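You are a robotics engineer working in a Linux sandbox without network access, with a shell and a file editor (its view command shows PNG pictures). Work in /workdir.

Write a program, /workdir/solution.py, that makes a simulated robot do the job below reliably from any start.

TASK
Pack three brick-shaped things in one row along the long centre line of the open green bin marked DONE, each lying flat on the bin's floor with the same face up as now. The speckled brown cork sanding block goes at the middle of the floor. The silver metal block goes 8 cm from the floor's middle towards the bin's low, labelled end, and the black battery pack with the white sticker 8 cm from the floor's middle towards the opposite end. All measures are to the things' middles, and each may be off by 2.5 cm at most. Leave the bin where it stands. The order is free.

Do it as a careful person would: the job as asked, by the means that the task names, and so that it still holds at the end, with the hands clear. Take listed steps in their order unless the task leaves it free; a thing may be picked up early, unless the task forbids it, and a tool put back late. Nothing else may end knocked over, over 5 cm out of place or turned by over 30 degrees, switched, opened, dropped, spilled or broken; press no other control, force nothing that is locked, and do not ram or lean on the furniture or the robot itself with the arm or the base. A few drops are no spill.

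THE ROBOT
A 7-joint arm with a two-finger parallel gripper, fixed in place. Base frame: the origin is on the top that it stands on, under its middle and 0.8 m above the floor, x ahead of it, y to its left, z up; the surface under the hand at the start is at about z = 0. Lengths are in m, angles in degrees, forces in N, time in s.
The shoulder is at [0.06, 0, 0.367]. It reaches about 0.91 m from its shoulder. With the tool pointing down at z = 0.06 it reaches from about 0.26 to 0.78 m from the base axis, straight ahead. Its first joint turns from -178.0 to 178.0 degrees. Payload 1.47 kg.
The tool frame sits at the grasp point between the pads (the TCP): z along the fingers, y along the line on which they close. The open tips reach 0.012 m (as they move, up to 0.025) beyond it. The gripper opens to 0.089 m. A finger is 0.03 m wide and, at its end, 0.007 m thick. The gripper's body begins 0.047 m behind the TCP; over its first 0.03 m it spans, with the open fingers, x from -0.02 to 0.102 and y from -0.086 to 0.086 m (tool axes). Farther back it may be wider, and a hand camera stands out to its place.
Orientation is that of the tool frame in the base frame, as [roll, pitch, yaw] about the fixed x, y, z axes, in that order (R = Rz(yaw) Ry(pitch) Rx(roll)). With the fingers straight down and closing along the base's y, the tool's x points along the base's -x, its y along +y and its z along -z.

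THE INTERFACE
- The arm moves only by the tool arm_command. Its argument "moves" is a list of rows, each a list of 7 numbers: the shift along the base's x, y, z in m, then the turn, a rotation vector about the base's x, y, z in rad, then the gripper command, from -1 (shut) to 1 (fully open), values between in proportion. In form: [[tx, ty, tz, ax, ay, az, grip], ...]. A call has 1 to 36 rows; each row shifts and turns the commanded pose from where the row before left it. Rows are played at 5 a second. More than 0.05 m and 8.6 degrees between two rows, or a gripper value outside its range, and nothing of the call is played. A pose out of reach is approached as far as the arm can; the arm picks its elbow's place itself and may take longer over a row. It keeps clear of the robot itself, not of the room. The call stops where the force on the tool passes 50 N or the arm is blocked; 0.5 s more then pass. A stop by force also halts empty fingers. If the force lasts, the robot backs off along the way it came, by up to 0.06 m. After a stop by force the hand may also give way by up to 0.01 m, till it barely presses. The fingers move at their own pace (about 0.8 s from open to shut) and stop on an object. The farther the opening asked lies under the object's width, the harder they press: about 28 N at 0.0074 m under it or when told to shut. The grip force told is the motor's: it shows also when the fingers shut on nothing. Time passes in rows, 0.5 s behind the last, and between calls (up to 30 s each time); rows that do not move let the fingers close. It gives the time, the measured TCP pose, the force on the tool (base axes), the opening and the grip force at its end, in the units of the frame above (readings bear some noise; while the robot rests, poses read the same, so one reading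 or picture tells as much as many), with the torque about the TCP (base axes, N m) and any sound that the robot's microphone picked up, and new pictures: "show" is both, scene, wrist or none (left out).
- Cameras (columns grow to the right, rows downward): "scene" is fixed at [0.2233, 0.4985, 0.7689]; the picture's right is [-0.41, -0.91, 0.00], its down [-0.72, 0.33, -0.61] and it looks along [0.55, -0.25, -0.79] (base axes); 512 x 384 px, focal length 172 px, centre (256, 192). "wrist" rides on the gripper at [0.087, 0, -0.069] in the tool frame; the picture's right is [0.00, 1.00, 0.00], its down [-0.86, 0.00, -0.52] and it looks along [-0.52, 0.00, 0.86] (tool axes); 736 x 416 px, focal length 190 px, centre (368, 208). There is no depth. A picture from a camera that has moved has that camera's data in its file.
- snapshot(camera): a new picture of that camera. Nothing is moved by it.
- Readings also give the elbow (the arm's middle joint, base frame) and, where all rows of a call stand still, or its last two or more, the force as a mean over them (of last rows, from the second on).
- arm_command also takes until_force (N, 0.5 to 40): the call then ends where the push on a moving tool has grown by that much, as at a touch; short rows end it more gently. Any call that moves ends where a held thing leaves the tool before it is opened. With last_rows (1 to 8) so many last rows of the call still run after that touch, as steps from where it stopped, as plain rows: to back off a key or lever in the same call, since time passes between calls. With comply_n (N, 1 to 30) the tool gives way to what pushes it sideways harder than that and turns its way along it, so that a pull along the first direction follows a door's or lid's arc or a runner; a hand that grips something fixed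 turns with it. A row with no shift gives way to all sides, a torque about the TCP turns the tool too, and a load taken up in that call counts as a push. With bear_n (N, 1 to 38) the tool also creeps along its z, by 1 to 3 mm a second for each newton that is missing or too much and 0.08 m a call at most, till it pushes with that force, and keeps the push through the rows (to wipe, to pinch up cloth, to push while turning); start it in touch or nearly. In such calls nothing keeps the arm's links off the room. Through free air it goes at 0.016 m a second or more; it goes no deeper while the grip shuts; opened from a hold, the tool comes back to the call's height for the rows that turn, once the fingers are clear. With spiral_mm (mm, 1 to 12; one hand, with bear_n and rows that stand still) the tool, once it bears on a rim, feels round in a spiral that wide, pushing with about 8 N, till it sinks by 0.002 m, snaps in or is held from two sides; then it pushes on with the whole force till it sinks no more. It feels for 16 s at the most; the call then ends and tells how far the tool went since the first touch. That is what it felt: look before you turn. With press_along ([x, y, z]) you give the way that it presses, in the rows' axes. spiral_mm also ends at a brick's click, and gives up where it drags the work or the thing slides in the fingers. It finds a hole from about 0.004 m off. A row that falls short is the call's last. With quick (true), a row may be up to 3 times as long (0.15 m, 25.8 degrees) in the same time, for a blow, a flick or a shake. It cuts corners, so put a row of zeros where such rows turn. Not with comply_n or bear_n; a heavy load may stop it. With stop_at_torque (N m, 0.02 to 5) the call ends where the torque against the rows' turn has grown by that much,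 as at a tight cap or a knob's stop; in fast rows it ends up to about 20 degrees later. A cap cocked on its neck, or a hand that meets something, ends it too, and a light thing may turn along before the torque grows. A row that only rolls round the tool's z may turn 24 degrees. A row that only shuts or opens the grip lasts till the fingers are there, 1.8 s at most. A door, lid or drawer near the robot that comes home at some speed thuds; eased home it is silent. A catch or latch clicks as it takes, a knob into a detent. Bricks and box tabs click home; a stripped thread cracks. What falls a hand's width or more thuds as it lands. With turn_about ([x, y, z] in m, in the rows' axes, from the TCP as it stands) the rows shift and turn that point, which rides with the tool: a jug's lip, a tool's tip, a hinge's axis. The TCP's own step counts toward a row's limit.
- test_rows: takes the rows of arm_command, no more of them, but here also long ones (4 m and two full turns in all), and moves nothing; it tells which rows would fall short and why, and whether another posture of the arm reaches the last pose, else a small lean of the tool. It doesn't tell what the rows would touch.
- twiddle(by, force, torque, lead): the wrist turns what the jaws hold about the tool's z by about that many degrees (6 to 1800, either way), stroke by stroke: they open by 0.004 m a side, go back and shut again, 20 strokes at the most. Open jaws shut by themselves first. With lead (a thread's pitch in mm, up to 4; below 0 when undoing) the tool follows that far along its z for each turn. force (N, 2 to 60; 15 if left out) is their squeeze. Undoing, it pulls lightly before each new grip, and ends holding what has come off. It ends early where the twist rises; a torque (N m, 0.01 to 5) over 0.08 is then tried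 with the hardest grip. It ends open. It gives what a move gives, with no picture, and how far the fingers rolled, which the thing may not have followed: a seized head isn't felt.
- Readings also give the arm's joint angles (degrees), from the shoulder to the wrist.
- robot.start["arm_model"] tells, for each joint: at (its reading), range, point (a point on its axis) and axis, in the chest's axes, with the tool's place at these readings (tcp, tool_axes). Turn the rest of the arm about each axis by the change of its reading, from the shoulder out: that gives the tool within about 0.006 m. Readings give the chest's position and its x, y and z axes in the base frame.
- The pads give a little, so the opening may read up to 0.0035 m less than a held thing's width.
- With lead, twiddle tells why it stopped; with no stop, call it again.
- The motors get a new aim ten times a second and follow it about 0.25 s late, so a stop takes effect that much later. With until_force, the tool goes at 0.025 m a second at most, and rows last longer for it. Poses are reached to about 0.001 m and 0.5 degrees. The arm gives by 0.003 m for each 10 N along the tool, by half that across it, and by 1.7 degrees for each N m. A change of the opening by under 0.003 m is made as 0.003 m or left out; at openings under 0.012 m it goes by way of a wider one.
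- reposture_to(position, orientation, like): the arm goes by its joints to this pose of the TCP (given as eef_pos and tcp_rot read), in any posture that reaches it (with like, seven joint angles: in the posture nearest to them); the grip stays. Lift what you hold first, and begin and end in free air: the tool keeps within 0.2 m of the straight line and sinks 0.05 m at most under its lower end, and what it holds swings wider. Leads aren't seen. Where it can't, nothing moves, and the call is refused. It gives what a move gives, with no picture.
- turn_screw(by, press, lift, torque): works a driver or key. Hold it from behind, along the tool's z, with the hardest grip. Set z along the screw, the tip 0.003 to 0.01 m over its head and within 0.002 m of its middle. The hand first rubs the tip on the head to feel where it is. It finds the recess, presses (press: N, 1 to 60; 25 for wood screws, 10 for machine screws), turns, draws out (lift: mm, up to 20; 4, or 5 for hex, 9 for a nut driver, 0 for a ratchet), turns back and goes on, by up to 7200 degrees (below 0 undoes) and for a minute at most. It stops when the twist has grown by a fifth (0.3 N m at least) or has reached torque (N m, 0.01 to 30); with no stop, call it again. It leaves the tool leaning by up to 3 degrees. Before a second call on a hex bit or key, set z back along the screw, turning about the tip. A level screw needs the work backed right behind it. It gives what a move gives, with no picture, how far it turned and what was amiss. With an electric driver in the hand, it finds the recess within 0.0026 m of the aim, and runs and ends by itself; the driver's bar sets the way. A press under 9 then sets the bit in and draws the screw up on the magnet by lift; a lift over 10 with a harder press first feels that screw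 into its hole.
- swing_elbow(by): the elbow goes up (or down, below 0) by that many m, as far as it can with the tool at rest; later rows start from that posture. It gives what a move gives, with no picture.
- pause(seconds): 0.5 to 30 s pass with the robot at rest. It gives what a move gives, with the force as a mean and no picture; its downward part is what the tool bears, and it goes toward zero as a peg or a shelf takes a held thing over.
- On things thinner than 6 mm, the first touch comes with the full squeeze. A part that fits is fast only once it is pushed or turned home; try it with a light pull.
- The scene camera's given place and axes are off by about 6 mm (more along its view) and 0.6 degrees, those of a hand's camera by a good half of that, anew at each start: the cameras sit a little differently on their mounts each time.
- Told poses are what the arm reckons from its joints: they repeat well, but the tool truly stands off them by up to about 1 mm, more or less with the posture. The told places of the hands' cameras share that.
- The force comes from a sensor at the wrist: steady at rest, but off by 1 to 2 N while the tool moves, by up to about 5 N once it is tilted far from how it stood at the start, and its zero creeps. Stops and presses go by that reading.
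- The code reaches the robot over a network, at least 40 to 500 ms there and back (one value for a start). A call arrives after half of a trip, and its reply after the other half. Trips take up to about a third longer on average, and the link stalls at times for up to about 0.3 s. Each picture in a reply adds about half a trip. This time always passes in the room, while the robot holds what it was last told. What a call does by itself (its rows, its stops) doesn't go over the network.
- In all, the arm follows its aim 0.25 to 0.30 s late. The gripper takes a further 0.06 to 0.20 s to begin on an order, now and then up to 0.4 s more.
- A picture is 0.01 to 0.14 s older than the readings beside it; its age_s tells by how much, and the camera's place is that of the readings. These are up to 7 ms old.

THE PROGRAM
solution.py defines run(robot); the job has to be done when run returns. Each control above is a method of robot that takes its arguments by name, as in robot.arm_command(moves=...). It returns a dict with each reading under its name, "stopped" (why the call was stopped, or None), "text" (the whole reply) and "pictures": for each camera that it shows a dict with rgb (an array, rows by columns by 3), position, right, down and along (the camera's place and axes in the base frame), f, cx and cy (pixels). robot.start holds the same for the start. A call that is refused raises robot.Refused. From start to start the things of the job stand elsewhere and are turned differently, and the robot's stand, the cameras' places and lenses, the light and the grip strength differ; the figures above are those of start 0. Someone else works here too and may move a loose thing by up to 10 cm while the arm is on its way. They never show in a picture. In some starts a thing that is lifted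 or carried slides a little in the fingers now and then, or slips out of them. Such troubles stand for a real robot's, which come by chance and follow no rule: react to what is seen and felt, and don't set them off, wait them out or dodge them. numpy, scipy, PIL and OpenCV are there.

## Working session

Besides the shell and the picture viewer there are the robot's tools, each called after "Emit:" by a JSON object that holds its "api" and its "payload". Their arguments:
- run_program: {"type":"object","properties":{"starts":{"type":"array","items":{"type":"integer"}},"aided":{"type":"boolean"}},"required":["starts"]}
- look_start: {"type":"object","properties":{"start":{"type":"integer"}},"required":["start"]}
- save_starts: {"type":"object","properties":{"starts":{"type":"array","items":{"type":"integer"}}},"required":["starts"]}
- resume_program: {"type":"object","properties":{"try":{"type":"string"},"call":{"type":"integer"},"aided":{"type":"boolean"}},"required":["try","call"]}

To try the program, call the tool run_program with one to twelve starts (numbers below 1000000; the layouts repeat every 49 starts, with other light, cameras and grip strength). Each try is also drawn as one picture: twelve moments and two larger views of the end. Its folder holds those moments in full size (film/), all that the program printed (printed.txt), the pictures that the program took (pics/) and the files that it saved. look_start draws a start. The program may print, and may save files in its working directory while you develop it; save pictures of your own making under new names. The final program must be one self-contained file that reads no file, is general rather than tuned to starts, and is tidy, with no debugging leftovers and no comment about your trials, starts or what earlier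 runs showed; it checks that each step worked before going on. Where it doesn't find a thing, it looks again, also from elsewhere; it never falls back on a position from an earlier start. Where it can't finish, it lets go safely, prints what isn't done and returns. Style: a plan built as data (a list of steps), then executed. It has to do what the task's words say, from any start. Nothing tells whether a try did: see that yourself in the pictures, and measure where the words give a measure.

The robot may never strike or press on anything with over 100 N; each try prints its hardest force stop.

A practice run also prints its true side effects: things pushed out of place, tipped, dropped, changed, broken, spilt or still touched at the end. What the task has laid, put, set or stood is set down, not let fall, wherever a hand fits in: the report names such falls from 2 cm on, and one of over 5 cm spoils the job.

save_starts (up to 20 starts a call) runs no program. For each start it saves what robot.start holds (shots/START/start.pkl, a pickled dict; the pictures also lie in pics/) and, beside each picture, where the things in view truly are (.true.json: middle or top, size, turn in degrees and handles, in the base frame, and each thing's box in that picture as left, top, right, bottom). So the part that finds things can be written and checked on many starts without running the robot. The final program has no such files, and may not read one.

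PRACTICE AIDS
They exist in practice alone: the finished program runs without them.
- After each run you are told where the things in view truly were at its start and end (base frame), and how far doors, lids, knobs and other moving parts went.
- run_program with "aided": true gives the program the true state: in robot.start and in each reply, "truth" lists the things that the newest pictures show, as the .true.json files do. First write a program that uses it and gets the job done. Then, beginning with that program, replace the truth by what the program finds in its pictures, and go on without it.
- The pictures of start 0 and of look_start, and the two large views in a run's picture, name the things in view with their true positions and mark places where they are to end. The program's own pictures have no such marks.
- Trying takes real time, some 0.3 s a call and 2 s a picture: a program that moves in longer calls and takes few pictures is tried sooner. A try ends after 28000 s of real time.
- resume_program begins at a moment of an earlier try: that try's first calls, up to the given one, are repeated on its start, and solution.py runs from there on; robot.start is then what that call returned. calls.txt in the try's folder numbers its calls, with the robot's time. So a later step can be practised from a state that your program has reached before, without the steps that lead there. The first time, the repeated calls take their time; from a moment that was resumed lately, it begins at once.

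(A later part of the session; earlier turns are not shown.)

```bash
cd /workdir; cat src/a_head.py src/b_vision.py
```

```text
"""Packs the cork block, the silver block and the battery pack in a row in the green bin.

Things are found by fitting their known outlines to the camera pictures. Every handling is
planned as a list of steps against a model of the hand, the arm and the bench, and the steps
are then carried out and checked one by one. A thing that can't be gripped well where it lies
is first dragged or pushed to a better place.
"""
import itertools
from dataclasses import dataclass, field
from functools import cached_property

import cv2
import numpy as np
from scipy.ndimage import grey_erosion, maximum_filter
from scipy.spatial import ConvexHull
from scipy.spatial.transform import Rotation

# ---------------------------------------------------------------- geometry


def unit(vectors):
    return vectors / np.maximum(np.linalg.norm(vectors, axis=-1, keepdims=True), 1e-9)


def dot(a, b):
    return np.sum(a * b, axis=-1)


def wrap(degrees, period=360):
    return (degrees + period / 2) % period - period / 2


def grid(*axes):
    """All combinations of the given values, one to a row."""
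    return np.array(list(itertools.product(*axes)), float)


def frame(x=0, y=0, z=0, roll=0, pitch=0, yaw=0):
    """The 4x4 pose with this position and these angles; arrays give a stack of poses."""
    values = np.stack(np.broadcast_arrays(x, y, z, roll, pitch, yaw), -1).astype(float)
    shape = values.shape[:-1]
    turns = Rotation.from_euler("xyz", values[..., 3:].reshape(-1, 3), degrees=True)
    pose = np.zeros(shape + (4, 4))
    pose[..., :3, :3] = turns.as_matrix().reshape(shape + (3, 3))
    pose[..., :3, 3] = values[..., :3]
    pose[..., 3, 3] = 1
    return pose


def shifted(pose, offset):
    """The pose moved by an offset in base axes."""
    offset = np.asarray(offset, float)
    return frame(offset[..., 0], offset[..., 1], offset[..., 2]) @ pose


def turned(pose, vectors):
    """Directions given in the pose's axes, in base axes."""
    return vectors @ np.swapaxes(pose[..., :3, :3], -1, -2)


def placed(pose, points):
    """Points given in the pose's frame, in the base frame."""
    return turned(pose, points) + pose[..., None, :3, 3]


def place_of(pose):
    return pose[..., :3, 3]


def yaw_of(pose):
    return np.degrees(np.arctan2(pose[..., 1, 0], pose[..., 0, 0]))


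inverse = np.linalg.inv
UP = np.array([0.0, 0.0, 1.0])
CORNERS = grid((-0.5, 0.5), (-0.5, 0.5), (-0.5, 0.5))


@dataclass
class Box:
    pose: np.ndarray
    size: np.ndarray

    def distance(self, points):
        """Signed distance of the points from the box."""
        beyond = np.abs((points - place_of(self.pose)) @ self.pose[:3, :3]) - np.asarray(self.size) / 2
        outside = np.maximum(beyond, 0)
        deepest = np.maximum(np.maximum(beyond[..., 0], beyond[..., 1]), beyond[..., 2])
        return np.sqrt(np.einsum("...i,...i", outside, outside)) + np.minimum(deepest, 0)

    def ray_length(self, eye, rays):
        """How far each ray runs, in its own lengths, till it meets the box."""
        start = (eye - place_of(self.pose)) @ self.pose[:3, :3]
        along = rays @ self.pose[:3, :3] + 1e-9
        reach = np.sign(along) * np.asarray(self.size) / 2
        enter, leave = ((-reach - start) / along).max(-1), ((reach - start) / along).min(-1)
        return np.where((enter < leave) & (enter > 0), enter, np.inf)


# ---------------------------------------------------------------- the robot's own shape

SHOULDER = np.array([0.06, 0.0, 0.367])
UPPER_ARM, FOREARM = np.hypot(0.0525, 0.293), np.hypot(0.0775, 0.3425)
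UPPER_ARM_BEND, FOREARM_BEND = np.arctan2(0.0525, 0.293), np.arctan2(0.0775, 0.3425)
WRIST_LENGTH, WRIST_OFFSET = 0.247, 0.076
FULL_OPENING = 0.089
FINGER_WIDTH, FINGER_THICKNESS = 0.03, 0.007
HAND_CAMERA = np.array([0.087, 0.0, -0.069])
CAMERA_SLANT = 31.0
PLATE = Box(frame(0, 0.045, 0.085), (0.28, 0.35, 0.03))
ARM_FOOT = Box(frame(0.06, 0, 0.26), (0.13, 0.13, 0.32))
STAND_COLUMNS = (  # x, y, radius, top: pedestal, the arm's foot, pole, the pole's foot
    (0.0, 0.0, 0.116, 0.07), (0.06, 0.0, 0.066, 0.42), (-0.11, 0.17, 0.03, 1.5), (-0.11, 0.17, 0.045, 0.13))


def tip_reach(opening):
    """How far the finger tips stand beyond the TCP at this opening."""
    return np.sqrt(0.055 ** 2 - (opening / 2 - 0.009) ** 2) - 0.030


def hand_spheres(opening):
    """Spheres that cover the hand, as rows of x, y, z and radius in tool axes; fingers first."""
    half, tip = opening / 2, tip_reach(opening)
    crank = np.arctan2(tip + 0.030, half - 0.009) - np.radians(25)
    knuckle = [(0, 0.035 + arm * np.cos(crank), -0.091 + arm * np.sin(crank), 0.009) for arm in (0.047, 0.03)]
    finger = [(x, half + out, tip - back, radius) for out, back, radius, xs in (
        (0.0035, 0.003, 0.004, np.linspace(-0.012, 0.012, 5)), (0.0035, 0.010, 0.004, np.linspace(-0.012, 0.012, 5)),
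        (0.0065, 0.020, 0.007, (-0.009, 0, 0.009)), (0.0065, 0.031, 0.007, (-0.009, 0, 0.009)),
        (0.010, 0.043, 0.009, (-0.008, 0.008)), (0.017, 0.053, 0.010, (-0.007, 0.007)),
        (0.025, 0.062, 0.010, (-0.006, 0.006))) for x in xs]
    body = [(0, y, -0.071, 0.026) for y in (-0.028, 0, 0.028)] + [
        (0, -0.022, -0.10, 0.033), (0, 0.022, -0.10, 0.033), (0, -0.011, -0.135, 0.04), (0, 0.011, -0.135, 0.04),
        (0, 0, -0.17, 0.045), (0, 0, -0.21, 0.045), (0, 0, -0.25, 0.045), (-0.044, 0, -0.099, 0.025),
        (0.093, 0, -0.083, 0.019), (0.07, 0, -0.10, 0.011), (0.05, 0, -0.112, 0.011)]
    side = np.array(finger + knuckle)
    return np.vstack([np.stack([side, side * [1, -1, 1, 1]], 1).reshape(-1, 4), body])


FINGER_SPHERES, TIP_SPHERES = 48, 32

# ---------------------------------------------------------------- what is looked for


@dataclass
class Outline:
    """Points on a body's edges, where `inside` colour meets `outside` colour when the edge is a contour."""
    edges: list  # per edge: start, end, the two face normals, the outward direction
    inside: str
    outside: str
    weight: float = 1.0

    def __post_init__(self):
        start, end, *normals = np.swapaxes(np.array(self.edges, float), 0, 1)
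        lengths = np.linalg.norm(end - start, axis=1)
        counts = np.ceil(min(6 * len(lengths), 70) * lengths / lengths.sum()).astype(int)
        edge = np.repeat(np.arange(len(counts)), counts)
        share = np.concatenate([(np.arange(count) + 0.8) / (count + 0.6) for count in counts])
        self.points = start[edge] + share[:, None] * (end - start)[edge]
        self.spans = ((end - start) / counts[:, None])[edge]
        self.first, self.second, self.outward = (normal[edge] for normal in normals)


def solid_edges(corners):
    """The edges of the convex body with these corners."""
    hull = ConvexHull(corners)
    normals = hull.equations[:, :3]
    edges = []
    for face, others in enumerate(hull.neighbors):
        for corner, other in enumerate(others):
            if face < other and normals[face] @ normals[other] < 0.98:
                start, end = hull.points[np.delete(hull.simplices[face], corner)]
                edges.append((start, end, normals[face], normals[other], normals[face] + normals[other]))
    return edges


def bevelled(size, top, bottom):
    """The corners of a box whose upper and lower corners are cut back by these widths."""
    cuts = np.where(CORNERS[:, 2:] > 0, top, bottom)
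    return np.vstack([CORNERS * (size - 2 * cuts * (1 - axis)) for axis in np.eye(3)])


def decal_edges(middle, across, along, normal):
    """The edges of a flat rectangle, such as a label."""
    corners = np.array(middle) + np.array([(-1, -1), (1, -1), (1, 1), (-1, 1)]) @ np.array([across, along]) / 2
    return [(a, b, normal, (0, 0, 0), (a + b) / 2 - middle) for a, b in zip(corners, np.roll(corners, -1, 0))]


BIN_LENGTH, BIN_WIDTH, BIN_HEIGHT, BIN_LOW_END, BIN_CUT = 0.26, 0.20, 0.089, 0.045, 0.044
BIN_WALL, BIN_LIP, BIN_FLOOR = 0.004, 0.0035, 0.004


def bin_walls(pose):
    """The bin's walls as boxes; its long sides slope down to the low end."""
    x, y, thick = BIN_LENGTH / 2, BIN_WIDTH / 2, BIN_WALL + BIN_LIP
    inset = (BIN_WALL - BIN_LIP) / 2
    walls = [Box(frame(end * (x - BIN_WALL / 2), 0, height / 2), (BIN_WALL, BIN_WIDTH, height))
             for end, height in ((1, BIN_HEIGHT), (-1, BIN_LOW_END + 0.003))]
    for side in (inset - y, y - inset):
        walls += [Box(frame(BIN_CUT / 2, side, BIN_HEIGHT / 2), (BIN_LENGTH - BIN_CUT, thick, BIN_HEIGHT)),
                  Box(frame(BIN_CUT - x, side, 0.045, pitch=45), (0.064, thick, 0.064))]
    return [Box(pose @ wall.pose, wall.size) for wall in walls]


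def finger_outline(opening):
    """The finger ends as a picture shows them, less their bevelled tips."""
    size, tip = np.array([FINGER_WIDTH + 0.002, FINGER_THICKNESS, 0.012]), tip_reach(opening) - 0.0026
    edges = [edge for side in (-1, 1)
             for edge in solid_edges(CORNERS * size + (0, side * (opening + FINGER_THICKNESS) / 2, tip - size[2] / 2))
             if max(edge[0][2], edge[1][2]) > tip - 0.001]
    return Outline(edges, "black", "not black")


@dataclass(eq=False)
class Thing:
    name: str
    size: np.ndarray  # long side, short side, height
    colour: str
    outlines: list
    slot: float = None  # its goal along the bin's centre line, towards the high end
    looks: tuple = ()  # how its top and its underside differ
    pose: np.ndarray = None
    doubt: float = np.inf  # how far off the pose may be
    support: float = 0.0  # how well the last picture bore the pose out
    last_seen: np.ndarray = None  # where it lay when the latest search for it began
    set_down: bool = False  # the hand laid it where it is
    disturbed: bool = False  # it fell, was pushed or turned over, so it may lie on any face or lean on something

    @property
    def is_bin(self):
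        return self.slot is None

    @cached_property
    def fill(self):
        """Points that show its colour from any side."""
        if self.is_bin:
            return grid(np.linspace(-0.1, 0.11, 6), np.linspace(-0.085, 0.085, 5), (0.045,))
        return grid(np.linspace(-0.4, 0.4, 5), (-0.3, 0, 0.3), (-0.1, 0.35)) * self.size

    def boxes(self):
        if self.pose is None:
            return []
        return bin_walls(self.pose) if self.is_bin else [Box(self.pose, self.size)]


def make_bricks():
    """The three things, in the order in which none has to be carried over another."""
    battery, cork, silver = np.array([(0.075, 0.05, 0.045), (0.11, 0.062, 0.03), (0.07, 0.045, 0.022)])
    battery_outlines = [
        Outline(solid_edges(bevelled(battery, 0.006, 0.006)), "black", "not black"),
        Outline(decal_edges((0, 0, battery[2] / 2), (0.036, 0, 0), (0, 0.038, 0), UP), "white", "black")]
    cork_outline = Outline(solid_edges(bevelled(cork, 0.003, 0.002)), "cork", "not cork")
    silver_outline = Outline(solid_edges(CORNERS * silver), "dull", "green")
    return [Thing("battery pack", battery, "black or white", battery_outlines, 0.08, ("white", "black")),
            Thing("cork sanding block", cork, "cork", [cork_outline], 0.0, ("speckled", "smooth")),
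            Thing("silver block", silver, "grey", [silver_outline], -0.08)]


def make_bin():
    """The bin; its frame lies under the floor's middle, with x towards the high end."""
    x, y = BIN_LENGTH / 2, BIN_WIDTH / 2
    side = np.array([(-x, y, 0), (x, y, 0), (-x, y, BIN_LOW_END),
                     (BIN_CUT - x, y + BIN_LIP, BIN_HEIGHT), (x, y + BIN_LIP, BIN_HEIGHT)])
    body = Outline(solid_edges(np.vstack([side, side * [1, -1, 1]])), "bin", "not bin")
    label = Outline(decal_edges((-x, 0, 0.022), (0, 0.155, 0), (0, 0, 0.035), (-1, 0, 0)), "dull", "green", 0.3)
    return Thing("bin", np.array([BIN_LENGTH, BIN_WIDTH, BIN_HEIGHT]), "bin", [body, label])


# ---------------------------------------------------------------- pictures


def above(values, level, softness):
    """A soft step from 0 to 1 at the level."""
    return 0.5 + 0.5 * np.tanh((values - level) / softness)


def plate_shade(eye, rays):
    """For each ray, the share of the light that reaches a low thing there; it is dim under the robot's plate."""
    spots = eye + rays * (0.03 - eye[2]) / np.minimum(rays[..., 2:], -0.01)
    beside = Box(PLATE.pose, (*PLATE.size[:2], 1)).distance(spots)
    return np.where(np.isinf(PLATE.ray_length(eye, rays)), np.interp(beside, (-0.04, 0.025), (0.33, 1)), 1)


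def colour_maps(rgb, shade):
    """For each kind of surface, how much each pixel looks like it (0 to 1); the mat serves as colour reference."""
    smooth = cv2.GaussianBlur(rgb.astype(np.float32), (0, 0), 0.6) + 8
    light = smooth[..., 1]
    red, blue = np.log(smooth[..., 0] / light), np.log(smooth[..., 2] / light)
    matlike = (red < -0.35) & (blue < -0.1) & (blue > -0.42) & (light > 55)
    mat_red, mat_blue, mat_light = -0.65, -0.27, 115.0
    if matlike.mean() > 0.02:
        mat_red, mat_blue = np.median(red[matlike]), np.median(blue[matlike])
        mat_light = np.percentile(light[matlike], 60)
    light, pale = light / (mat_light * shade), 0.55 * max(mat_red, -0.7)
    green = above(-red, -pale, 0.08) * above(-blue, 0.04, 0.06)
    bin_green = green * above(-blue, 0.14 - mat_blue, 0.05)
    plain = above(-np.hypot(red, blue), -0.3, 0.08)
    maps = {"green": green, "bin": bin_green, "mat": green - bin_green,
            "plain": plain, "bright": above(light, 1.05, 0.1),
            "cork": above(red, 0.02, 0.08) * above(-blue, 0.17, 0.06) * above(blue + 1.5 * red, -0.55, 0.1),
            "dull": above(-np.hypot(red, blue), pale - 0.03, 0.08) * above(light, 0.42, 0.08),
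            "grey": plain * above(light, 0.62, 0.08), "white": plain * above(light, 1.0, 0.2),
            "black": above(-light, -0.72, 0.12) * above(red, -0.42, 0.1)}
    maps.update({"rgb": rgb, "light": light, "black or white": np.maximum(maps["black"], plain)})
    maps.update({"not " + name: 1 - maps[name] for name in ("bin", "cork", "black")})
    return {name: values.astype(np.float32) for name, values in maps.items()}


class View:
    """One picture with its camera; `hand` is the tool's pose and opening if the camera rides on it."""

    def __init__(self, picture, hand=None):
        self.told_eye = self.eye = np.array(picture["position"], float)
        self.axes = np.array([picture[name] for name in ("right", "down", "along")], float)
        self.focal, self.centre = picture["f"], np.array([picture["cx"], picture["cy"]]) - 0.5
        self.height, self.width = picture["rgb"].shape[:2]
        pixels = np.stack(np.meshgrid(np.arange(0.5, self.width, 2), np.arange(0.5, self.height, 2)), -1)
        self.rays = unit((pixels - self.centre) / self.focal @ self.axes[:2] + self.axes[2])
        shade = cv2.resize(plate_shade(self.eye, self.rays), (self.width, self.height))
        self.maps, self.blurs, self.hand = colour_maps(picture["rgb"], shade), {}, hand
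        self.correct(np.zeros(3), 0.005)

    def correct(self, mount_error, doubt=0.0015):
        """Moves a hand camera to where it truly sits, and notes which pixels the hand covers."""
        self.open = np.ones(self.rays.shape[:2], bool)
        if self.hand is None:
            return
        tool, opening = self.hand
        self.eye = self.told_eye + tool[:3, :3] @ mount_error
        spheres = hand_spheres(opening)[:FINGER_SPHERES]
        towards = placed(tool, spheres[:, :3]) - self.eye
        self.open = (self.rays @ towards.T < np.sqrt(dot(towards, towards) - (spheres[:, 3] + doubt) ** 2)).all(-1)
        body_edge = self.project(placed(tool, np.array([[0.025, 0, -0.047 + doubt]])))[0, 1]
        self.open[int(body_edge / 2):] = False

    def project(self, points):
        seen = (points - self.eye) @ self.axes.T
        pixels = seen[..., :2] / np.maximum(seen[..., 2:], 1e-3) * self.focal + self.centre
        return np.where(seen[..., 2:] > 0.01, np.clip(pixels, -1e4, 1e4), -1e4)

    def colour(self, name, blur=0.0):
        level = int(np.round(2 * np.log2(max(blur, 0.5))))
        if (name, level) not in self.blurs:
            self.blurs[name, level] = cv2.GaussianBlur(self.maps[name], (0, 0), 2 ** (level / 2))
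        return self.blurs[name, level]

    def unhidden(self, boxes, nearer_than=np.inf):
        """The pixels that show neither the hand nor one of the boxes."""
        clear = self.open.copy()
        for box in boxes:
            corners = self.project(placed(box.pose, CORNERS * box.size)) / 2
            behind = corners.min() == -5e3
            left, top = np.maximum(corners.min(0), 0).astype(int)
            right, bottom = np.maximum(corners.max(0) + 2 + behind * 1e4, 0).astype(int)
            window = np.s_[top:bottom, left:right]
            clear[window] &= box.ray_length(self.eye, self.rays[window]) >= nearer_than
        return cv2.resize(clear.astype(np.float32), (self.width, self.height))

    def read(self, image, points):
        return read(image, self.project(points))

    def pixel_size(self, points):
        return max(np.median((points - self.eye) @ self.axes[2]), 0.05) / self.focal

    def shows(self, look, points):
        """How much each point of a close row on a face has this colour, or is speckled or smooth (0 to 1)."""
        if look in self.maps:
            return self.read(self.colour(look), points)
        shades = np.log(self.read(self.colour("light", 0.0012 / self.pixel_size(points)), points) + 1e-3)
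        speckled = above(np.abs(shades - np.roll(shades, 1)), 0.028, 0.009)
        return speckled if look == "speckled" else 1 - speckled


def read(image, pixels):
    """The image's values at these pixels; 0 beyond its border."""
    flat = pixels.reshape(-1, pixels.shape[-2], 2).astype(np.float32)
    return cv2.remap(image, flat, None, cv2.INTER_LINEAR).reshape(pixels.shape[:-1] + image.shape[2:])


@dataclass
class Trace:
    """What a view shows across the points of a contour; one row for each pose."""
    points: np.ndarray
    across: np.ndarray  # the direction out of the contour, square to the line of sight
    in_sight: np.ndarray  # each point's share of the contour, 0 where it is hidden
    strength: np.ndarray  # how clearly there is an edge near it
    offset: np.ndarray  # how far out that edge lies


def trace(view, mask, outline, poses, step, strict):
    """Looks across the outline's contour, four steps to each side, for its edge in the picture."""
    points = placed(poses, outline.points)
    rays = unit(points - view.eye)
    contour = (dot(turned(poses, outline.first), rays) < 0) != (dot(turned(poses, outline.second), rays) < 0)
    across = np.cross(turned(poses, outline.spans), rays)
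    lengths = contour * np.linalg.norm(across, axis=-1)
    across = unit(across) * np.sign(dot(across, turned(poses, outline.outward)))[..., None]
    pixel = view.pixel_size(points)
    step, steps = max(step, 0.7 * pixel), np.arange(-6, 7)
    pixels = view.project(points)
    line = pixels[..., None, :] + steps[:, None] * (view.project(points + step * across) - pixels)[..., None, :]
    inside, outside, shades = (read(view.colour(name, 0.6 * step / pixel), line)
                               for name in (outline.inside, outline.outside, "rgb"))
    contrast = inside[..., :-4] * outside[..., 4:] * np.exp(-(steps[2:-2] / 4.5) ** 4)
    slope = shades[..., 3:-1, :] - shades[..., 1:-3, :]
    edge = contrast ** 2 * (dot(slope, slope) + 10)
    offset = step * (edge @ steps[2:-2]) / (np.sum(edge, -1) + 1e-6)
    in_sight = lengths * read(mask, line[..., [4, 8], :]).prod(-1) / (lengths.sum(-1, keepdims=True) + 1e-9)
    strength = above(contrast.max(-1), 0.4, 0.15) / (1 + (offset / (2 * step)) ** 4) ** strict
    return Trace(points, across, in_sight, strength, offset)


ANY_WAY = np.eye(6)  # ways to move, as rows: shift along and turn about the base axes
ON_THE_LEVEL, SHIFTING = ANY_WAY[[0, 1, 5]], ANY_WAY[:3]


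@dataclass
class Fit:
    pose: np.ndarray
    support: float  # how well the pictures bear it out, 0 to 1
    in_sight: float  # share of its contour that isn't hidden
    doubt: float

    @property
    def merit(self):
        return self.support * self.in_sight ** 0.25


class Fitter:
    """Fits a thing's outlines to a set of views, in which the boxes may hide part of it."""

    def __init__(self, thing, views, near, boxes, freedoms=ON_THE_LEVEL):
        self.thing, self.views, self.freedoms, self.lever = thing, views, freedoms, thing.size[0] / 3
        ranges = [np.linalg.norm(view.eye - near) for view in views]
        self.masks = [view.unhidden(boxes, np.inf if thing.is_bin else far) for view, far in zip(views, ranges)]
        doubts = np.array([0.01 * far + (0.001 if view.hand else 0.01) for view, far in zip(views, ranges)])
        self.weights, self.doubt = 1 / doubts / np.sum(1 / doubts), doubts.min()

    def traces(self, poses, step, strict=False):
        return [(weight * outline.weight, trace(view, mask, outline, poses, step, strict))
                for outline in self.thing.outlines for view, mask, weight in zip(self.views, self.masks, self.weights)]

    def equations(self, poses, traces):
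        """The least-squares equations for the move that lays each pose's contour on the edges found."""
        matrix = vector = 0
        for weight, found in traces:
            turning = np.cross(found.points - place_of(poses)[:, None], found.across) / self.lever
            slopes = np.concatenate([found.across, turning], -1) @ self.freedoms.T
            weighted = np.swapaxes(slopes * (weight * found.in_sight * found.strength)[..., None], 1, 2)
            matrix, vector = matrix + weighted @ slopes, vector + weighted @ found.offset[..., None]
        return matrix + 0.01 * np.eye(len(self.freedoms)), vector

    def improved(self, poses, step):
        moves = np.linalg.solve(*self.equations(poses, self.traces(poses, step)))[..., 0] @ self.freedoms
        poses = shifted(poses, moves[:, :3])
        poses[:, :3, :3] = Rotation.from_rotvec(moves[:, 3:] / self.lever).as_matrix() @ poses[:, :3, :3]
        return poses

    def filled(self, poses):
        """How much of the thing shows its colour at each pose, as far as it is in sight."""
        points, shown, in_sight = placed(poses, self.thing.fill), 0.01, 0.02
        for view, mask, weight in zip(self.views, self.masks, self.weights):
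            seen = weight * view.read(mask, points)
            shown += np.mean(seen * view.read(view.maps[self.thing.colour], points), -1)
            in_sight += np.mean(seen, -1)
        return shown / in_sight

    def right_way_round(self, pose):
        """Above 0 where the thing's top and underside look as they should at this pose, below 0 where not."""
        evidence, patch = 0, (np.linspace(-0.2, 0.2, 9), np.linspace(-0.25, 0.25, 7))
        for side, look in zip((0.5, -0.5), self.thing.looks):
            points = placed(pose, grid(*patch, (side,)) * self.thing.size)
            for view, mask, weight in zip(self.views, self.masks, self.weights):
                facing = np.clip(unit(view.eye - points) @ pose[:3, 2] * side * 4 - 0.3, 0, 1) * view.read(mask, points)
                evidence += weight * np.mean(facing * (view.shows(look, points) - 0.5))
        return evidence

    def judged(self, poses, step=0.0012):
        """The fits of these poses, the best first."""
        traces = self.traces(poses, step, strict=True)
        sums = np.array([[weight * np.sum(found.in_sight * found.strength, -1), weight * found.in_sight.sum(-1)]
                         for weight, found in traces])
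        confirmed, in_sight = np.swapaxes(sums.reshape(len(self.thing.outlines), -1, 2, len(poses)).sum(1), 0, 1)
        supports = confirmed.sum(0) / (in_sight.sum(0) + 0.04)
        if not self.thing.is_bin:  # each of a brick's outlines has to show
            supports = np.minimum(supports, np.min((2 * confirmed + 0.1) / (in_sight + 0.1), 0))
        supports *= np.minimum(1, self.filled(poses) / 0.75)
        firmness = np.linalg.eigvalsh(self.equations(poses, traces)[0])[:, 0]
        fits = map(Fit, poses, supports, in_sight[0], self.doubt * np.sqrt(0.3 / np.minimum(firmness, 0.3)))
        return sorted(fits, key=lambda fit: -fit.support)

    def refined(self, poses, step, kept=6):
        """Draws the poses onto the picture's edges, from coarse steps to fine; the best fit comes first."""
        while step > 0.0005:
            poses = self.improved(self.improved(poses, step), step)
            step *= 0.6
            if len(poses) > kept:
                poses = np.array([fit.pose for fit in self.judged(poses, step)[:max(kept, len(poses) // 2)]])
        return self.judged(poses)


def mount_error(view):
    """Where the hand camera sits, against its told place, as the fingers in its picture show."""
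    tool, opening = view.hand
    fingers = Thing("fingers", np.full(3, FINGER_WIDTH), "black", [finger_outline(opening)], 0)
    fitter = Fitter(fingers, [view], place_of(tool), [], SHIFTING)
    fitter.masks = [np.ones_like(view.maps["mat"])]
    return place_of(inverse(fitter.refined(tool[None], 0.002)[0].pose) @ tool)


# ---------------------------------------------------------------- the bench from above

CELL = 0.005
CHART_CORNER = np.array([-0.8, -1.2])
CHART = np.stack(np.meshgrid(np.arange(-0.8, 1.3, CELL), np.arange(-1.2, 1.2, CELL)), -1)


def chart_points(height):
    return np.concatenate([CHART, np.full(CHART.shape[:2] + (1,), height)], -1)


def chart_value(chart, points):
    cells = np.clip(np.round((points[..., :2] - CHART_CORNER) / CELL).astype(int), 0, np.array(chart.shape[::-1]) - 1)
    return chart[cells[..., 1], cells[..., 0]]


def spread(chart, metres):
    return cv2.GaussianBlur(chart, (0, 0), metres / CELL)


def likely_places(thing, view, allowed, count=4):
    """The places on the chart where the view shows a patch of the thing's colours and size."""
    points = chart_points(thing.size[2] / (2 if thing.is_bin else 1))
    mask = view.unhidden([PLATE, ARM_FOOT])
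    if thing.colour == "black or white" and not thing.disturbed:
        dark, light = (view.read(view.maps[colour] * mask, points) for colour in ("black", "white"))
        response = 4 * (spread(light, 0.012) - spread(light, 0.045)) * spread(dark, 0.022)
    else:
        patch = view.read(view.maps[thing.colour] * mask, points)
        response = spread(patch, thing.size[1] / 4) - spread(patch, thing.size[0] * 0.6)
    peaks = (response == maximum_filter(response, int(thing.size[1] / CELL))) & (response > 0.12) & allowed
    return CHART[peaks][np.argsort(-response[peaks])[:count]]


def fit_near(thing, views, spot, boxes):
    """Fits a thing that lies flat at about this spot, however it is turned; the best fit comes first."""
    fitter = Fitter(thing, views, spot, boxes)
    fits = fitter.refined(frame(*spot, yaw=np.arange(0, 180, 15)), thing.size[1] / 10)
    if thing.is_bin:
        turns = np.array([fit.pose for fit in fits[:3]])[:, None] @ frame(yaw=np.arange(0, 360, 90))
        fits = fitter.refined(turns.reshape(-1, 4, 4), 0.012, kept=12)
    return fits


FACES = frame(roll=[0, 180, 90, -90, 0, 0], pitch=[0, 0, 0, 0, 90, -90])  # a thing turned to lie on each of its faces
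HALF_TURNS = frame(roll=[0, 180])


def face_of(poses):
    """Which of FACES a thing at these poses is nearest to; 0 is the right way up."""
    return np.argmax(poses[..., 2, :3] @ FACES[:, 2, :3].T, -1)


def as_lying(thing):
    """The thing as a box whose z axis is the one nearest to upright, and the turn from that box to the thing."""
    face = FACES[face_of(thing.pose)]
    return Box(thing.pose @ inverse(face), np.abs(face[:3, :3]) @ thing.size), face


def resting_poses(thing, ground, yaws):
    """The thing on each of its faces and turned by each of the yaws, over this point on the ground."""
    lying = shifted(FACES, (np.abs(FACES[:, 2, :3]) @ thing.size / 2)[:, None] * UP)
    return (frame(*ground, yaw=yaws) @ lying[:, None]).reshape(-1, 4, 4)


def is_propped(thing, pose, boxes):
    """Whether a thing could stay at this pose: it touches one of the boxes, and sinks into nothing."""
    points = placed(pose, grid(*[np.linspace(-0.5, 0.5, 11)] * 3) * thing.size)
    return points[:, 2].min() > -0.005 and abs(min(box.distance(points).min() for box in boxes)) < 0.006


def fit_tumbled(thing, views, ground, boxes):
    """Fits a thing near this point on the ground that may lie on any face, or lean on something."""
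    poses, step = resting_poses(thing, ground, np.arange(0, 180, 22.5)), thing.size[1] / 10
    fitter = Fitter(thing, views, ground, boxes)
    fits = fitter.refined(poses, step, kept=12)
    if fits[0].support < 0.85:
        tilts = frame(roll=[0, 30, -30, 0, 0], pitch=[0, 0, 0, 30, -30])
        poses = shifted(poses[:, None] @ tilts, 0.015 * UP).reshape(-1, 4, 4)
        fits += [Fit(fit.pose, fit.support - 0.08, fit.in_sight, fitter.doubt)
                 for fit in Fitter(thing, views, ground, boxes, ANY_WAY).refined(poses, step, kept=24)
                 if is_propped(thing, fit.pose, boxes)]
    fits = [Fit(fit.pose @ turn, fit.support, fit.in_sight, fit.doubt) for fit in fits for turn in HALF_TURNS]
    known_side = thing.pose[:3, 2] * [1, 1, 0] * thing.set_down  # where the hand turned its top to, if sideways
    return max(fits, key=lambda fit: fit.merit + 0.02 * fit.pose[2, 2] + 0.5 * fitter.right_way_round(fit.pose)
               + 0.3 * min(fit.pose[:3, 2] @ known_side, 0))
```

```bash
cd /workdir; cat src/c_room.py src/d_motion.py src/e_world.py
```

```text
WALL_SETBACK = 0.07  # from the mat's edge to the wall
CLUTTER_HEIGHT = 0.05


def distance_to(cells):
    return np.minimum(cv2.distanceTransform((~cells).astype(np.uint8), cv2.DIST_L2, 5) * CELL, 10)


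def without_slivers(cells, width):
    return distance_to(distance_to(~cells) > width / 2) <= width / 2


class Bench:
    """What the pictures have shown of the bench: its mat, the clutter on it and the wall behind it."""

    def __init__(self):
        self.mat, self.plain, self.searched = (np.zeros(CHART.shape[:2], bool) for _ in range(3))
        self.darker_side, self.wall_normal, self.wall_offset = np.zeros(3), UP, np.inf
        self.inside = self.clutter_gap = np.ones(CHART.shape[:2], np.float32)

    def note(self, view, boxes):
        """Charts the mat that the view shows past the boxes."""
        points = chart_points(0)
        ranges = np.linalg.norm(points - view.eye, axis=-1)
        shown = (view.read(view.unhidden(boxes), points) > 0.9) & (ranges < 2.4 * view.eye[2])
        self.mat |= without_slivers(shown & (view.read(view.maps["mat"], points) > 0.7), 0.015)
        if view.hand:
            self.searched |= shown & (ranges < 0.55)
            self.plain |= shown & (view.read(view.maps["plain"], points) > 0.5)
        top = without_slivers(self.mat, 0.06)
        top = self.mat & (distance_to(top) < 0.2) | (np.linalg.norm(CHART, axis=-1) < 0.1)
        border = cv2.convexHull(cv2.findNonZero(top.astype(np.uint8)))
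        covered = cv2.fillConvexPoly(np.zeros(top.shape, np.uint8), border, 1) > 0
        self.inside = distance_to(~covered) - distance_to(covered)
        self.find_wall(view, border[:, 0] * CELL + CHART_CORNER)

    def note_clutter(self, boxes):
        """Clutter is whatever stands on the mat, plain in colour, and isn't one of the boxes."""
        clutter = self.plain & ~self.mat & (self.inside > 0)
        for box in [*boxes, Box(PLATE.pose, (0.3, 0.37, 0.2))]:
            clutter[clutter] = box.distance(chart_points(0)[clutter]) > 0.02
        self.clutter_gap = distance_to(without_slivers(clutter, 0.025))

    def find_wall(self, view, corners):
        """The wall runs along that long side beyond which the pictures are darker; the aisle's floor is bright."""
        normals = frame(yaw=np.arange(0, 180, 0.5))[:, :3, 0]
        normal = normals[np.argmin(np.ptp(corners @ normals[:, :2].T, axis=0))]
        clear = view.unhidden([PLATE])
        for side in (normal, -normal):
            along = np.cross(side, UP)
            ends, offset = corners @ along[:2], np.max(corners @ side[:2]) + WALL_SETBACK
            points = grid(np.linspace(ends.min(), ends.max(), 30), [offset], (0.11, 0.15, 0.19)) @ [along, side, UP]
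            darkness = view.read((1 - 2 * view.maps["bright"]) * clear, points).mean()
            in_front = (points[0] - view.eye) @ side > 0
            self.darker_side += side * (darkness if in_front else -1)
        self.wall_normal = normal * np.sign(normal @ self.darker_side)
        self.wall_offset = np.max(corners @ self.wall_normal[:2]) + WALL_SETBACK
# ---------------------------------------------------------------- postures and routes

IMPOSSIBLE = 100.0
MARGIN, TIGHT_MARGIN = 0.004, 0.0012  # the least room beside the hand: as a rule, and where nothing else will do
SAG = 0.02  # how far a carried thing may have slid down in the fingers
ARM_BULGES = np.array([0.12, 0.1, 0.07, 0.07])  # how far the forearm may stand out sideways, from elbow to wrist
TURNED_DOWN = frame(roll=180)


def posture(tools):
    """The joint angles, elbow and wrist with which the arm, its elbow up, holds the tool at these poses."""
    along = tools[..., :3, 2]
    flange = place_of(tools) - WRIST_LENGTH * along
    lever = outward = unit((flange - SHOULDER) * [1, 1, 0])
    for _ in range(4):
        lever = unit(lever - dot(lever, along)[..., None] * along)
        wrist = flange - WRIST_OFFSET * lever
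        out = unit((wrist - SHOULDER) * [1, 1, 0])
        ahead, high = dot(wrist - SHOULDER, out), wrist[..., 2] - SHOULDER[2]
        span = np.hypot(ahead, high) + 1e-6
        upper = np.arctan2(ahead, high) - np.arccos(np.clip(
            (UPPER_ARM ** 2 + span ** 2 - FOREARM ** 2) / (2 * UPPER_ARM * span), -1, 1))
        lower = np.arctan2(ahead - UPPER_ARM * np.sin(upper), high - UPPER_ARM * np.cos(upper)) + FOREARM_BEND
        forearm = np.sin(lower)[..., None] * out + np.cos(lower)[..., None] * UP
        across = forearm - dot(forearm, along)[..., None] * along
        found, lever = lever, across * np.sign(dot(across, outward))[..., None] + 0.3 * outward
    elbow = SHOULDER + UPPER_ARM * (np.sin(upper)[..., None] * out + np.cos(upper)[..., None] * UP)
    bend = np.arctan2(dot(found, forearm), dot(along, forearm))
    hinge, level = np.cross(found, along), np.cross(UP, out)
    fold = (lower - upper + UPPER_ARM_BEND) % (2 * np.pi)
    joints = [np.arctan2(out[..., 1], out[..., 0]), upper - UPPER_ARM_BEND, 0 * upper, fold,
              np.arctan2(dot(np.cross(level, hinge), forearm), dot(level, hinge)), bend,
              np.arctan2(-dot(tools[..., :3, 0], hinge), dot(tools[..., :3, 0], found))]
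    return np.degrees(np.stack(joints, -1)), elbow, wrist


def chain(joints):
    """The tool's pose, the elbow and the wrist at these joint angles."""
    q = np.moveaxis(np.asarray(joints, float), -1, 0)
    elbow = frame(*SHOULDER, pitch=q[1], yaw=q[0]) @ frame(yaw=q[2]) @ frame(0.0525, 0, 0.293, pitch=q[3])
    wrist = elbow @ frame(-0.0775, 0, 0.3425, pitch=q[5], yaw=q[4])
    return wrist @ frame(-WRIST_OFFSET, 0, WRIST_LENGTH, yaw=q[6] + 180), place_of(elbow), place_of(wrist)


def from_polar(bearing, radius, height, lean, sway, spin):
    """A tool pose about the shoulder's axis; without lean, sway and spin it points down, camera outwards."""
    return frame(SHOULDER[0], yaw=bearing) @ frame(radius, 0, height, sway, -lean) @ frame(yaw=spin) @ TURNED_DOWN


def polar_place(point):
    """The bearing and the distance of a point from the shoulder's axis."""
    x, y, _ = np.moveaxis(point - SHOULDER, -1, 0)
    return np.degrees(np.arctan2(y, x)), np.hypot(x, y)


def to_polar(tool):
    """The arguments of from_polar for this pose, with the spin in the turn that the last joint has."""
    bearing, radius = polar_place(place_of(tool))
    turn = Rotation.from_matrix((frame(yaw=-bearing) @ tool @ TURNED_DOWN)[:3, :3])
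    pitch, sway, spin = turn.as_euler("YXZ", degrees=True)
    last_joint = posture(tool)[0][6]
    return np.array([bearing, radius, tool[2, 3], -pitch, sway, wrap(spin + last_joint) - last_joint])


def backed(tools, distance):
    """The tool drawn back along its own axis; several distances add a last axis to the stack."""
    back = frame(z=-np.asarray(distance, float))
    return tools @ back if back.ndim == 2 else tools[..., None, :, :] @ back


def pinch(margin, least, comfortable):
    """A cost that grows as a margin shrinks from comfortable (0) to the least allowed (1), and then leaps."""
    return np.maximum((comfortable - margin) / (comfortable - least), 0) ** 2 + IMPOSSIBLE * (margin < least)


class Room:
    """Rates tool poses by the room that they leave between the robot, its load and everything else."""

    def __init__(self, world, without=None, least=MARGIN):
        self.world, self.bench, self.boxes, self.least = world, world.bench, [PLATE, *world.boxes(without)], least

    def gap(self, points, radii):
        """The least distance of each set of spheres from the boxes and the robot's stand."""
        gaps = [box.distance(points) for box in self.boxes]
        for x, y, radius, top in STAND_COLUMNS:
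            aside, over = np.hypot(points[..., 0] - x, points[..., 1] - y) - radius, points[..., 2] - top
            gaps.append(np.where((aside > 0) & (over > 0), np.hypot(aside, over), np.maximum(aside, over)))
        return (np.min(gaps, 0) - radii).min(-1)

    def clutter(self, points, radii):
        over = np.maximum(points[..., 2] - CLUTTER_HEIGHT, 0)
        gaps = np.hypot(chart_value(self.bench.clutter_gap, points), over) - radii
        return 4 * np.clip(1 - gaps.min(-1) / 0.02, 0, 2) ** 2

    def wall(self, points, radii):
        return pinch((self.bench.wall_offset - points @ self.bench.wall_normal - radii).min(-1), 0.08, 0.14)

    def body_strain(self, tools, elbow, wrist, opening, comfort, least):
        """The cost of how near the hand and the forearm come to anything."""
        spheres = hand_spheres(opening)
        points, radii = placed(tools, spheres[:, :3]), spheres[:, 3]
        arm = np.stack([elbow, (elbow + wrist) / 2, (elbow + 3 * wrist) / 4, wrist], -2)
        heights = points[..., 2] - radii - self.world.ground_under(place_of(tools))[..., 2:]
        return (pinch(self.gap(points, radii), least, comfort) + self.clutter(points, radii) + self.wall(points, radii)
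                + pinch(heights[..., FINGER_SPHERES:].min(-1), 0.008, 0.02) + IMPOSSIBLE * (heights.min(-1) < 0.001)
                + self.wall(arm, ARM_BULGES) + pinch(self.gap(arm, 0.055), 0.002, 0.03))

    def strain(self, tools, opening, comfort=0.015):
        """How ill the arm and the empty hand fit at these poses."""
        joints, elbow, wrist = posture(tools)
        span = np.linalg.norm(wrist - SHOULDER, axis=-1)
        folded = polar_place(place_of(backed(tools, WRIST_LENGTH)))[1]
        reach = pinch(UPPER_ARM + FOREARM - span, 0.004, 0.025) + pinch(span, 0.15, 0.18) + pinch(folded, 0.17, 0.22)
        limits = 2 * pinch(180 - np.abs(joints[..., 0]), 3, 70) + 3 * pinch(180 - np.abs(joints[..., 6]), 0, 45)
        return (self.body_strain(tools, elbow, wrist, opening, comfort, self.least) + reach + limits
                + IMPOSSIBLE * self.failed_near(tools))

    def failed_near(self, tools):
        near = np.zeros(tools.shape[:-2], bool)
        for pose in self.world.failed:
            near |= np.linalg.norm((tools - pose)[..., :3, :] * [0.05, 0.05, 0.05, 1], axis=(-2, -1)) < 0.015
        return near

    def load_strain(self, thing, poses, comfort=0.015, least=MARGIN):
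        """How ill a thing fits at these poses."""
        points = placed(poses, thing.outlines[0].points)
        off_bench = 3 * np.clip((0.07 - chart_value(self.bench.inside, place_of(poses))) / 0.04, 0, 3) ** 2
        return pinch(self.gap(points, 0), least, comfort) + self.clutter(points, 0) + off_bench

    def carrying_strain(self, thing, poses):
        """How ill a thing is carried at these poses: best low, and over nothing but free mat or floor."""
        underside = placed(poses, CORNERS * thing.size)[..., 2].min(-1)
        dropped = shifted(poses, -underside[..., None] * UP)
        sagged = np.minimum(self.load_strain(thing, shifted(poses, -SAG * UP), 0.025), 1.5)
        return (3 * (self.load_strain(thing, poses, 0.03) + sagged) + pinch(underside, 0.005, 0.045)
                + (underside / 0.1) ** 2 + np.minimum(2 * self.load_strain(thing, dropped, 0.02), 4))

    def route(self, start, goal, opening, thing=None, grip=None):
        """The cost and the tool poses of the best way between two poses; a thing may be held in the given grip."""
        for detour in (0, 0.32):
            tools, ends = lattice(start, goal, detour)
            costs = 0.2 + 2 * self.strain(tools, opening, 0.04)
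            if thing is None:
                costs += np.maximum(0.16 - tools[..., 2, 3], 0) * 10
            else:
                costs += self.carrying_strain(thing, tools @ inverse(grip))
            if self.world.in_bin(place_of(start)):  # straight up is a way out, however tight
                upwards = np.s_[0, ends[0][1]:, ends[0][2]]
                costs[upwards] = np.minimum(costs[upwards], IMPOSSIBLE / 2)
            costs[ends[0]] = costs[ends[1]] = 0.1
            nodes = cheapest_way(costs, *ends)
            if costs[nodes].max() < 2:
                break
        return costs[nodes].sum() if costs[nodes].max() < IMPOSSIBLE else np.inf, tools[nodes]

    def swing_strain(self, joints, goals, opening, thing=None, grip=None):
        """How ill the arm fits on its way by the joints from these angles to each of the tool poses."""
        ends = posture(goals)[0]
        tools, elbow, wrist = chain(np.linspace(np.broadcast_to(joints, ends.shape), ends, 24, axis=-2))
        gone = place_of(tools) - place_of(tools)[..., :1, :]
        astray = np.linalg.norm(np.cross(gone, unit(gone[..., -1:, :])), axis=-1)
        costs = self.body_strain(tools, elbow, wrist, opening, 0.08, 0.02) + IMPOSSIBLE * (astray > 0.18)
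        if thing is not None:
            costs += self.carrying_strain(thing, tools @ inverse(grip))
        return costs[..., 2:].max(-1)


def lattice(start, goal, detour):
    """Tool poses between two poses, by progress, height and step to the side, and the indices of the two."""
    first, last = to_polar(start), to_polar(goal) + [1e-3, 0, 0, 0, 0, 0]
    swing = np.radians(np.clip(abs(last[0] - first[0]), 1e-4, 100))
    count = 3 + int(np.max(np.abs(last - first) / [1.5 / max(first[1], last[1]), 0.026, 1, 8, 8, 10]))
    share = np.linspace(0, 1, count)
    bearing, _, _, *turns = (first + share[:, None] * (last - first)).T
    chord = np.sin(swing) / (np.sin((1 - share) * swing) / first[1] + np.sin(share * swing) / last[1])
    line = place_of(from_polar(bearing, chord, 0, 0, 0, 0))
    steps = np.arange(-detour, detour + 0.01, 0.032)
    places = line[:, None] + steps[:, None] * unit(np.cross(np.gradient(line, axis=0), UP))[:, None]
    heights = np.arange(min(first[2], last[2]), max(first[2], last[2], 0.18) + 0.08, 0.018)
    tools = from_polar(*np.array(polar_place(places))[:, :, None], heights[:, None], *np.array(turns)[..., None, None])
    ends = [(index, np.argmin(np.abs(heights - pose[2, 3])), len(steps) // 2)
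            for index, pose in ((0, start), (count - 1, goal))]
    tools[ends[0]], tools[ends[1]] = start, goal
    return tools, ends


def cheapest_way(costs, start, goal):
    """The index of the cheapest chain of neighbouring cells from start to goal."""
    moves = grid(*[(-1, 0, 1)] * costs.ndim).astype(int)
    lengths = np.linalg.norm(moves, axis=1)
    to_go, last = np.full(costs.shape, np.inf), None
    to_go[goal] = 0
    while not np.array_equal(to_go, last):
        last, to_go = to_go, np.minimum(to_go, costs + grey_erosion(
            to_go, structure=-0.3 * lengths.reshape((3,) * costs.ndim), mode="nearest"))
    nodes = [start]
    while nodes[-1] != goal:
        around = np.clip(nodes[-1] + moves, 0, np.array(costs.shape) - 1)
        nodes.append(tuple(around[np.argmin(to_go[tuple(around.T)] + 0.3 * lengths)]))
    return tuple(np.transpose(nodes))
# ---------------------------------------------------------------- what is known

CONFIRMED = 0.007  # the doubt under which a pose is good enough to act on
SURE, PLAUSIBLE = 0.66, 0.45  # levels of support
WITHIN_REACH = (polar_place(chart_points(0))[1] < 1.0) & (np.linalg.norm(CHART, axis=-1) > 0.135)


def mismatch(thing, first, second):
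    """How far the thing's corners lie apart between two poses."""
    corners = CORNERS * thing.size
    gaps = np.linalg.norm(placed(first, corners)[:, None] - placed(second, corners), axis=-1)
    return gaps.diagonal().max() if thing.is_bin else gaps.min(1).max()


class World:
    """The bench, the bin and the three things, as the pictures have shown them so far."""

    def __init__(self):
        self.bench, self.bin, self.bricks = Bench(), make_bin(), make_bricks()
        self.things = [self.bin, *self.bricks]
        self.failed = []  # tool poses that the arm didn't get to

    def boxes(self, without=None):
        return [box for thing in self.things if thing is not without for box in thing.boxes()]

    def screens(self, thing=None):
        """What may hide the thing from a camera."""
        return [PLATE, ARM_FOOT, *self.boxes(thing)]

    def in_bin(self, points):
        if self.bin.pose is None:
            return np.zeros(points.shape[:-1], bool)
        return Box(self.bin.pose, self.bin.size).distance(points * [1, 1, 0]) < 0

    def ground_under(self, points):
        return points * [1, 1, 0] + BIN_FLOOR * self.in_bin(points)[..., None] * UP

    def resting_at(self, thing, point):
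        return point * [1, 1, 0] if thing.is_bin else self.ground_under(point) + thing.size[2] / 2 * UP

    def slot_error(self, thing):
        """How far the thing is from its place; infinite unless it is seen well, flat and the right way up."""
        if max(thing.doubt, self.bin.doubt) > CONFIRMED or thing.pose[2, 2] < 0.99:
            return np.inf
        return np.linalg.norm((inverse(self.bin.pose) @ thing.pose)[:2, 3] - [thing.slot, 0])

    def update(self, view, held=None):
        """Takes in a picture: follows the things that are known well, and looks for the others."""
        self.bench.note(view, self.screens())
        for thing in self.things:
            if thing is not held and thing.doubt <= CONFIRMED and view.hand:
                self.follow(thing, view)
            if thing is not held and thing.doubt > CONFIRMED:
                self.seek(thing, view)
        self.bench.note_clutter(self.boxes())

    def follow(self, thing, view):
        """Checks a known pose against a near view: refines it, or casts doubt on it."""
        fitter = Fitter(thing, [view], place_of(thing.pose), self.screens(thing))
        if fitter.doubt > 0.005 or fitter.judged(thing.pose[None])[0].in_sight < 0.4:
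            return
        fit = fitter.refined(thing.pose[None], 0.002)[0]
        if fit.support < PLAUSIBLE:
            thing.doubt, thing.support = 2 * CONFIRMED, 0
        elif fit.support > SURE and (fit.doubt < 1.3 * thing.doubt
                                     or mismatch(thing, fit.pose, thing.pose) > 2 * fit.doubt):
            thing.pose, thing.doubt, thing.support = fit.pose, min(fit.doubt, CONFIRMED), fit.merit

    def candidates(self, thing, view):
        """The spots at which the thing is worth fitting: where it is thought to be, and where its colour shows."""
        allowed = (self.bench.inside > -0.03) & WITHIN_REACH
        if not view.hand:
            allowed &= ~self.bench.searched
        if thing.pose is not None and thing.disturbed:
            allowed &= np.linalg.norm(CHART - thing.pose[:2, 3], axis=-1) < 0.2
        guesses = [place_of(thing.pose)] if thing.pose is not None and view.hand else []
        return guesses + [np.append(spot, 0) for spot in likely_places(thing, view, allowed)]

    def is_taken(self, thing, pose):
        """Whether a thing that is easier to tell already lies at this pose."""
        return not thing.is_bin and any(other.support > SURE and np.linalg.norm(place_of(other.pose - pose)[:2]) < 0.03
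                                        for other in self.bricks[:self.bricks.index(thing)])

    def seek(self, thing, view):
        """Takes the thing's best fit in the view, if that is better than what is known."""
        for spot in self.candidates(thing, view):
            fit, *rivals = fit_near(thing, [view], self.resting_at(thing, spot), self.screens(thing))
            unclear = any(rival.support > fit.support - 0.05 and mismatch(thing, rival.pose, fit.pose) > 0.02
                          for rival in rivals)
            if unclear or fit.support < SURE or fit.in_sight < (0.7 if thing.is_bin else 0.45):
                fit.doubt = max(fit.doubt, 2 * CONFIRMED)
            away = np.inf if thing.pose is None else np.linalg.norm(place_of(fit.pose - thing.pose))
            if away < 0.05:
                better = fit.doubt < 0.8 * thing.doubt or fit.merit > thing.support and (
                    fit.doubt < 1.2 * thing.doubt or thing.support == 0)
            elif away < 0.15:
                better = fit.merit > thing.support or fit.doubt <= CONFIRMED < thing.doubt
            else:
                better = thing.pose is None or fit.merit > max(thing.support, SURE)
            if better and fit.merit > PLAUSIBLE and not self.is_taken(thing, fit.pose):
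                thing.pose, thing.doubt, thing.support = fit.pose, fit.doubt, fit.merit

    def seek_tumbled(self, thing, views):
        """Takes the best fit of a disturbed thing in several views."""
        fit = max((fit_tumbled(thing, views, self.ground_under(spot), self.screens(thing))
                   for spot in self.candidates(thing, views[-1])[:3]), key=lambda fit: fit.merit)
        thing.doubt = min(fit.doubt, CONFIRMED) if fit.merit > SURE else 2 * CONFIRMED
        if fit.merit > PLAUSIBLE:
            thing.pose, thing.support = fit.pose, fit.merit

    def next_to_search(self, thing, eye):
        """The unseen place most worth a look, and its extent: nooks near the thing's last place, then wide areas."""
        bench = self.bench
        from_wall = bench.wall_offset - CHART @ bench.wall_normal[:2]
        unseen = (bench.inside > 0.02) & ~bench.searched & WITHIN_REACH & (from_wall > 0.2)
        away = np.linalg.norm(CHART - (eye if thing.last_seen is None else thing.last_seen)[:2], axis=-1)
        nooks = unseen & (away < 0.14) & (thing.last_seen is not None)
        for cells, extent, least in ((nooks, 0.1, 0.8), (unseen, 0.3, 0.1)):
            worth = spread(cells.astype(np.float32), extent / 4) * cells / (0.3 + away)
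            if worth.max() > least:
                return np.append(CHART.reshape(-1, 2)[np.argmax(worth)], 0), extent
        return None, 0
```

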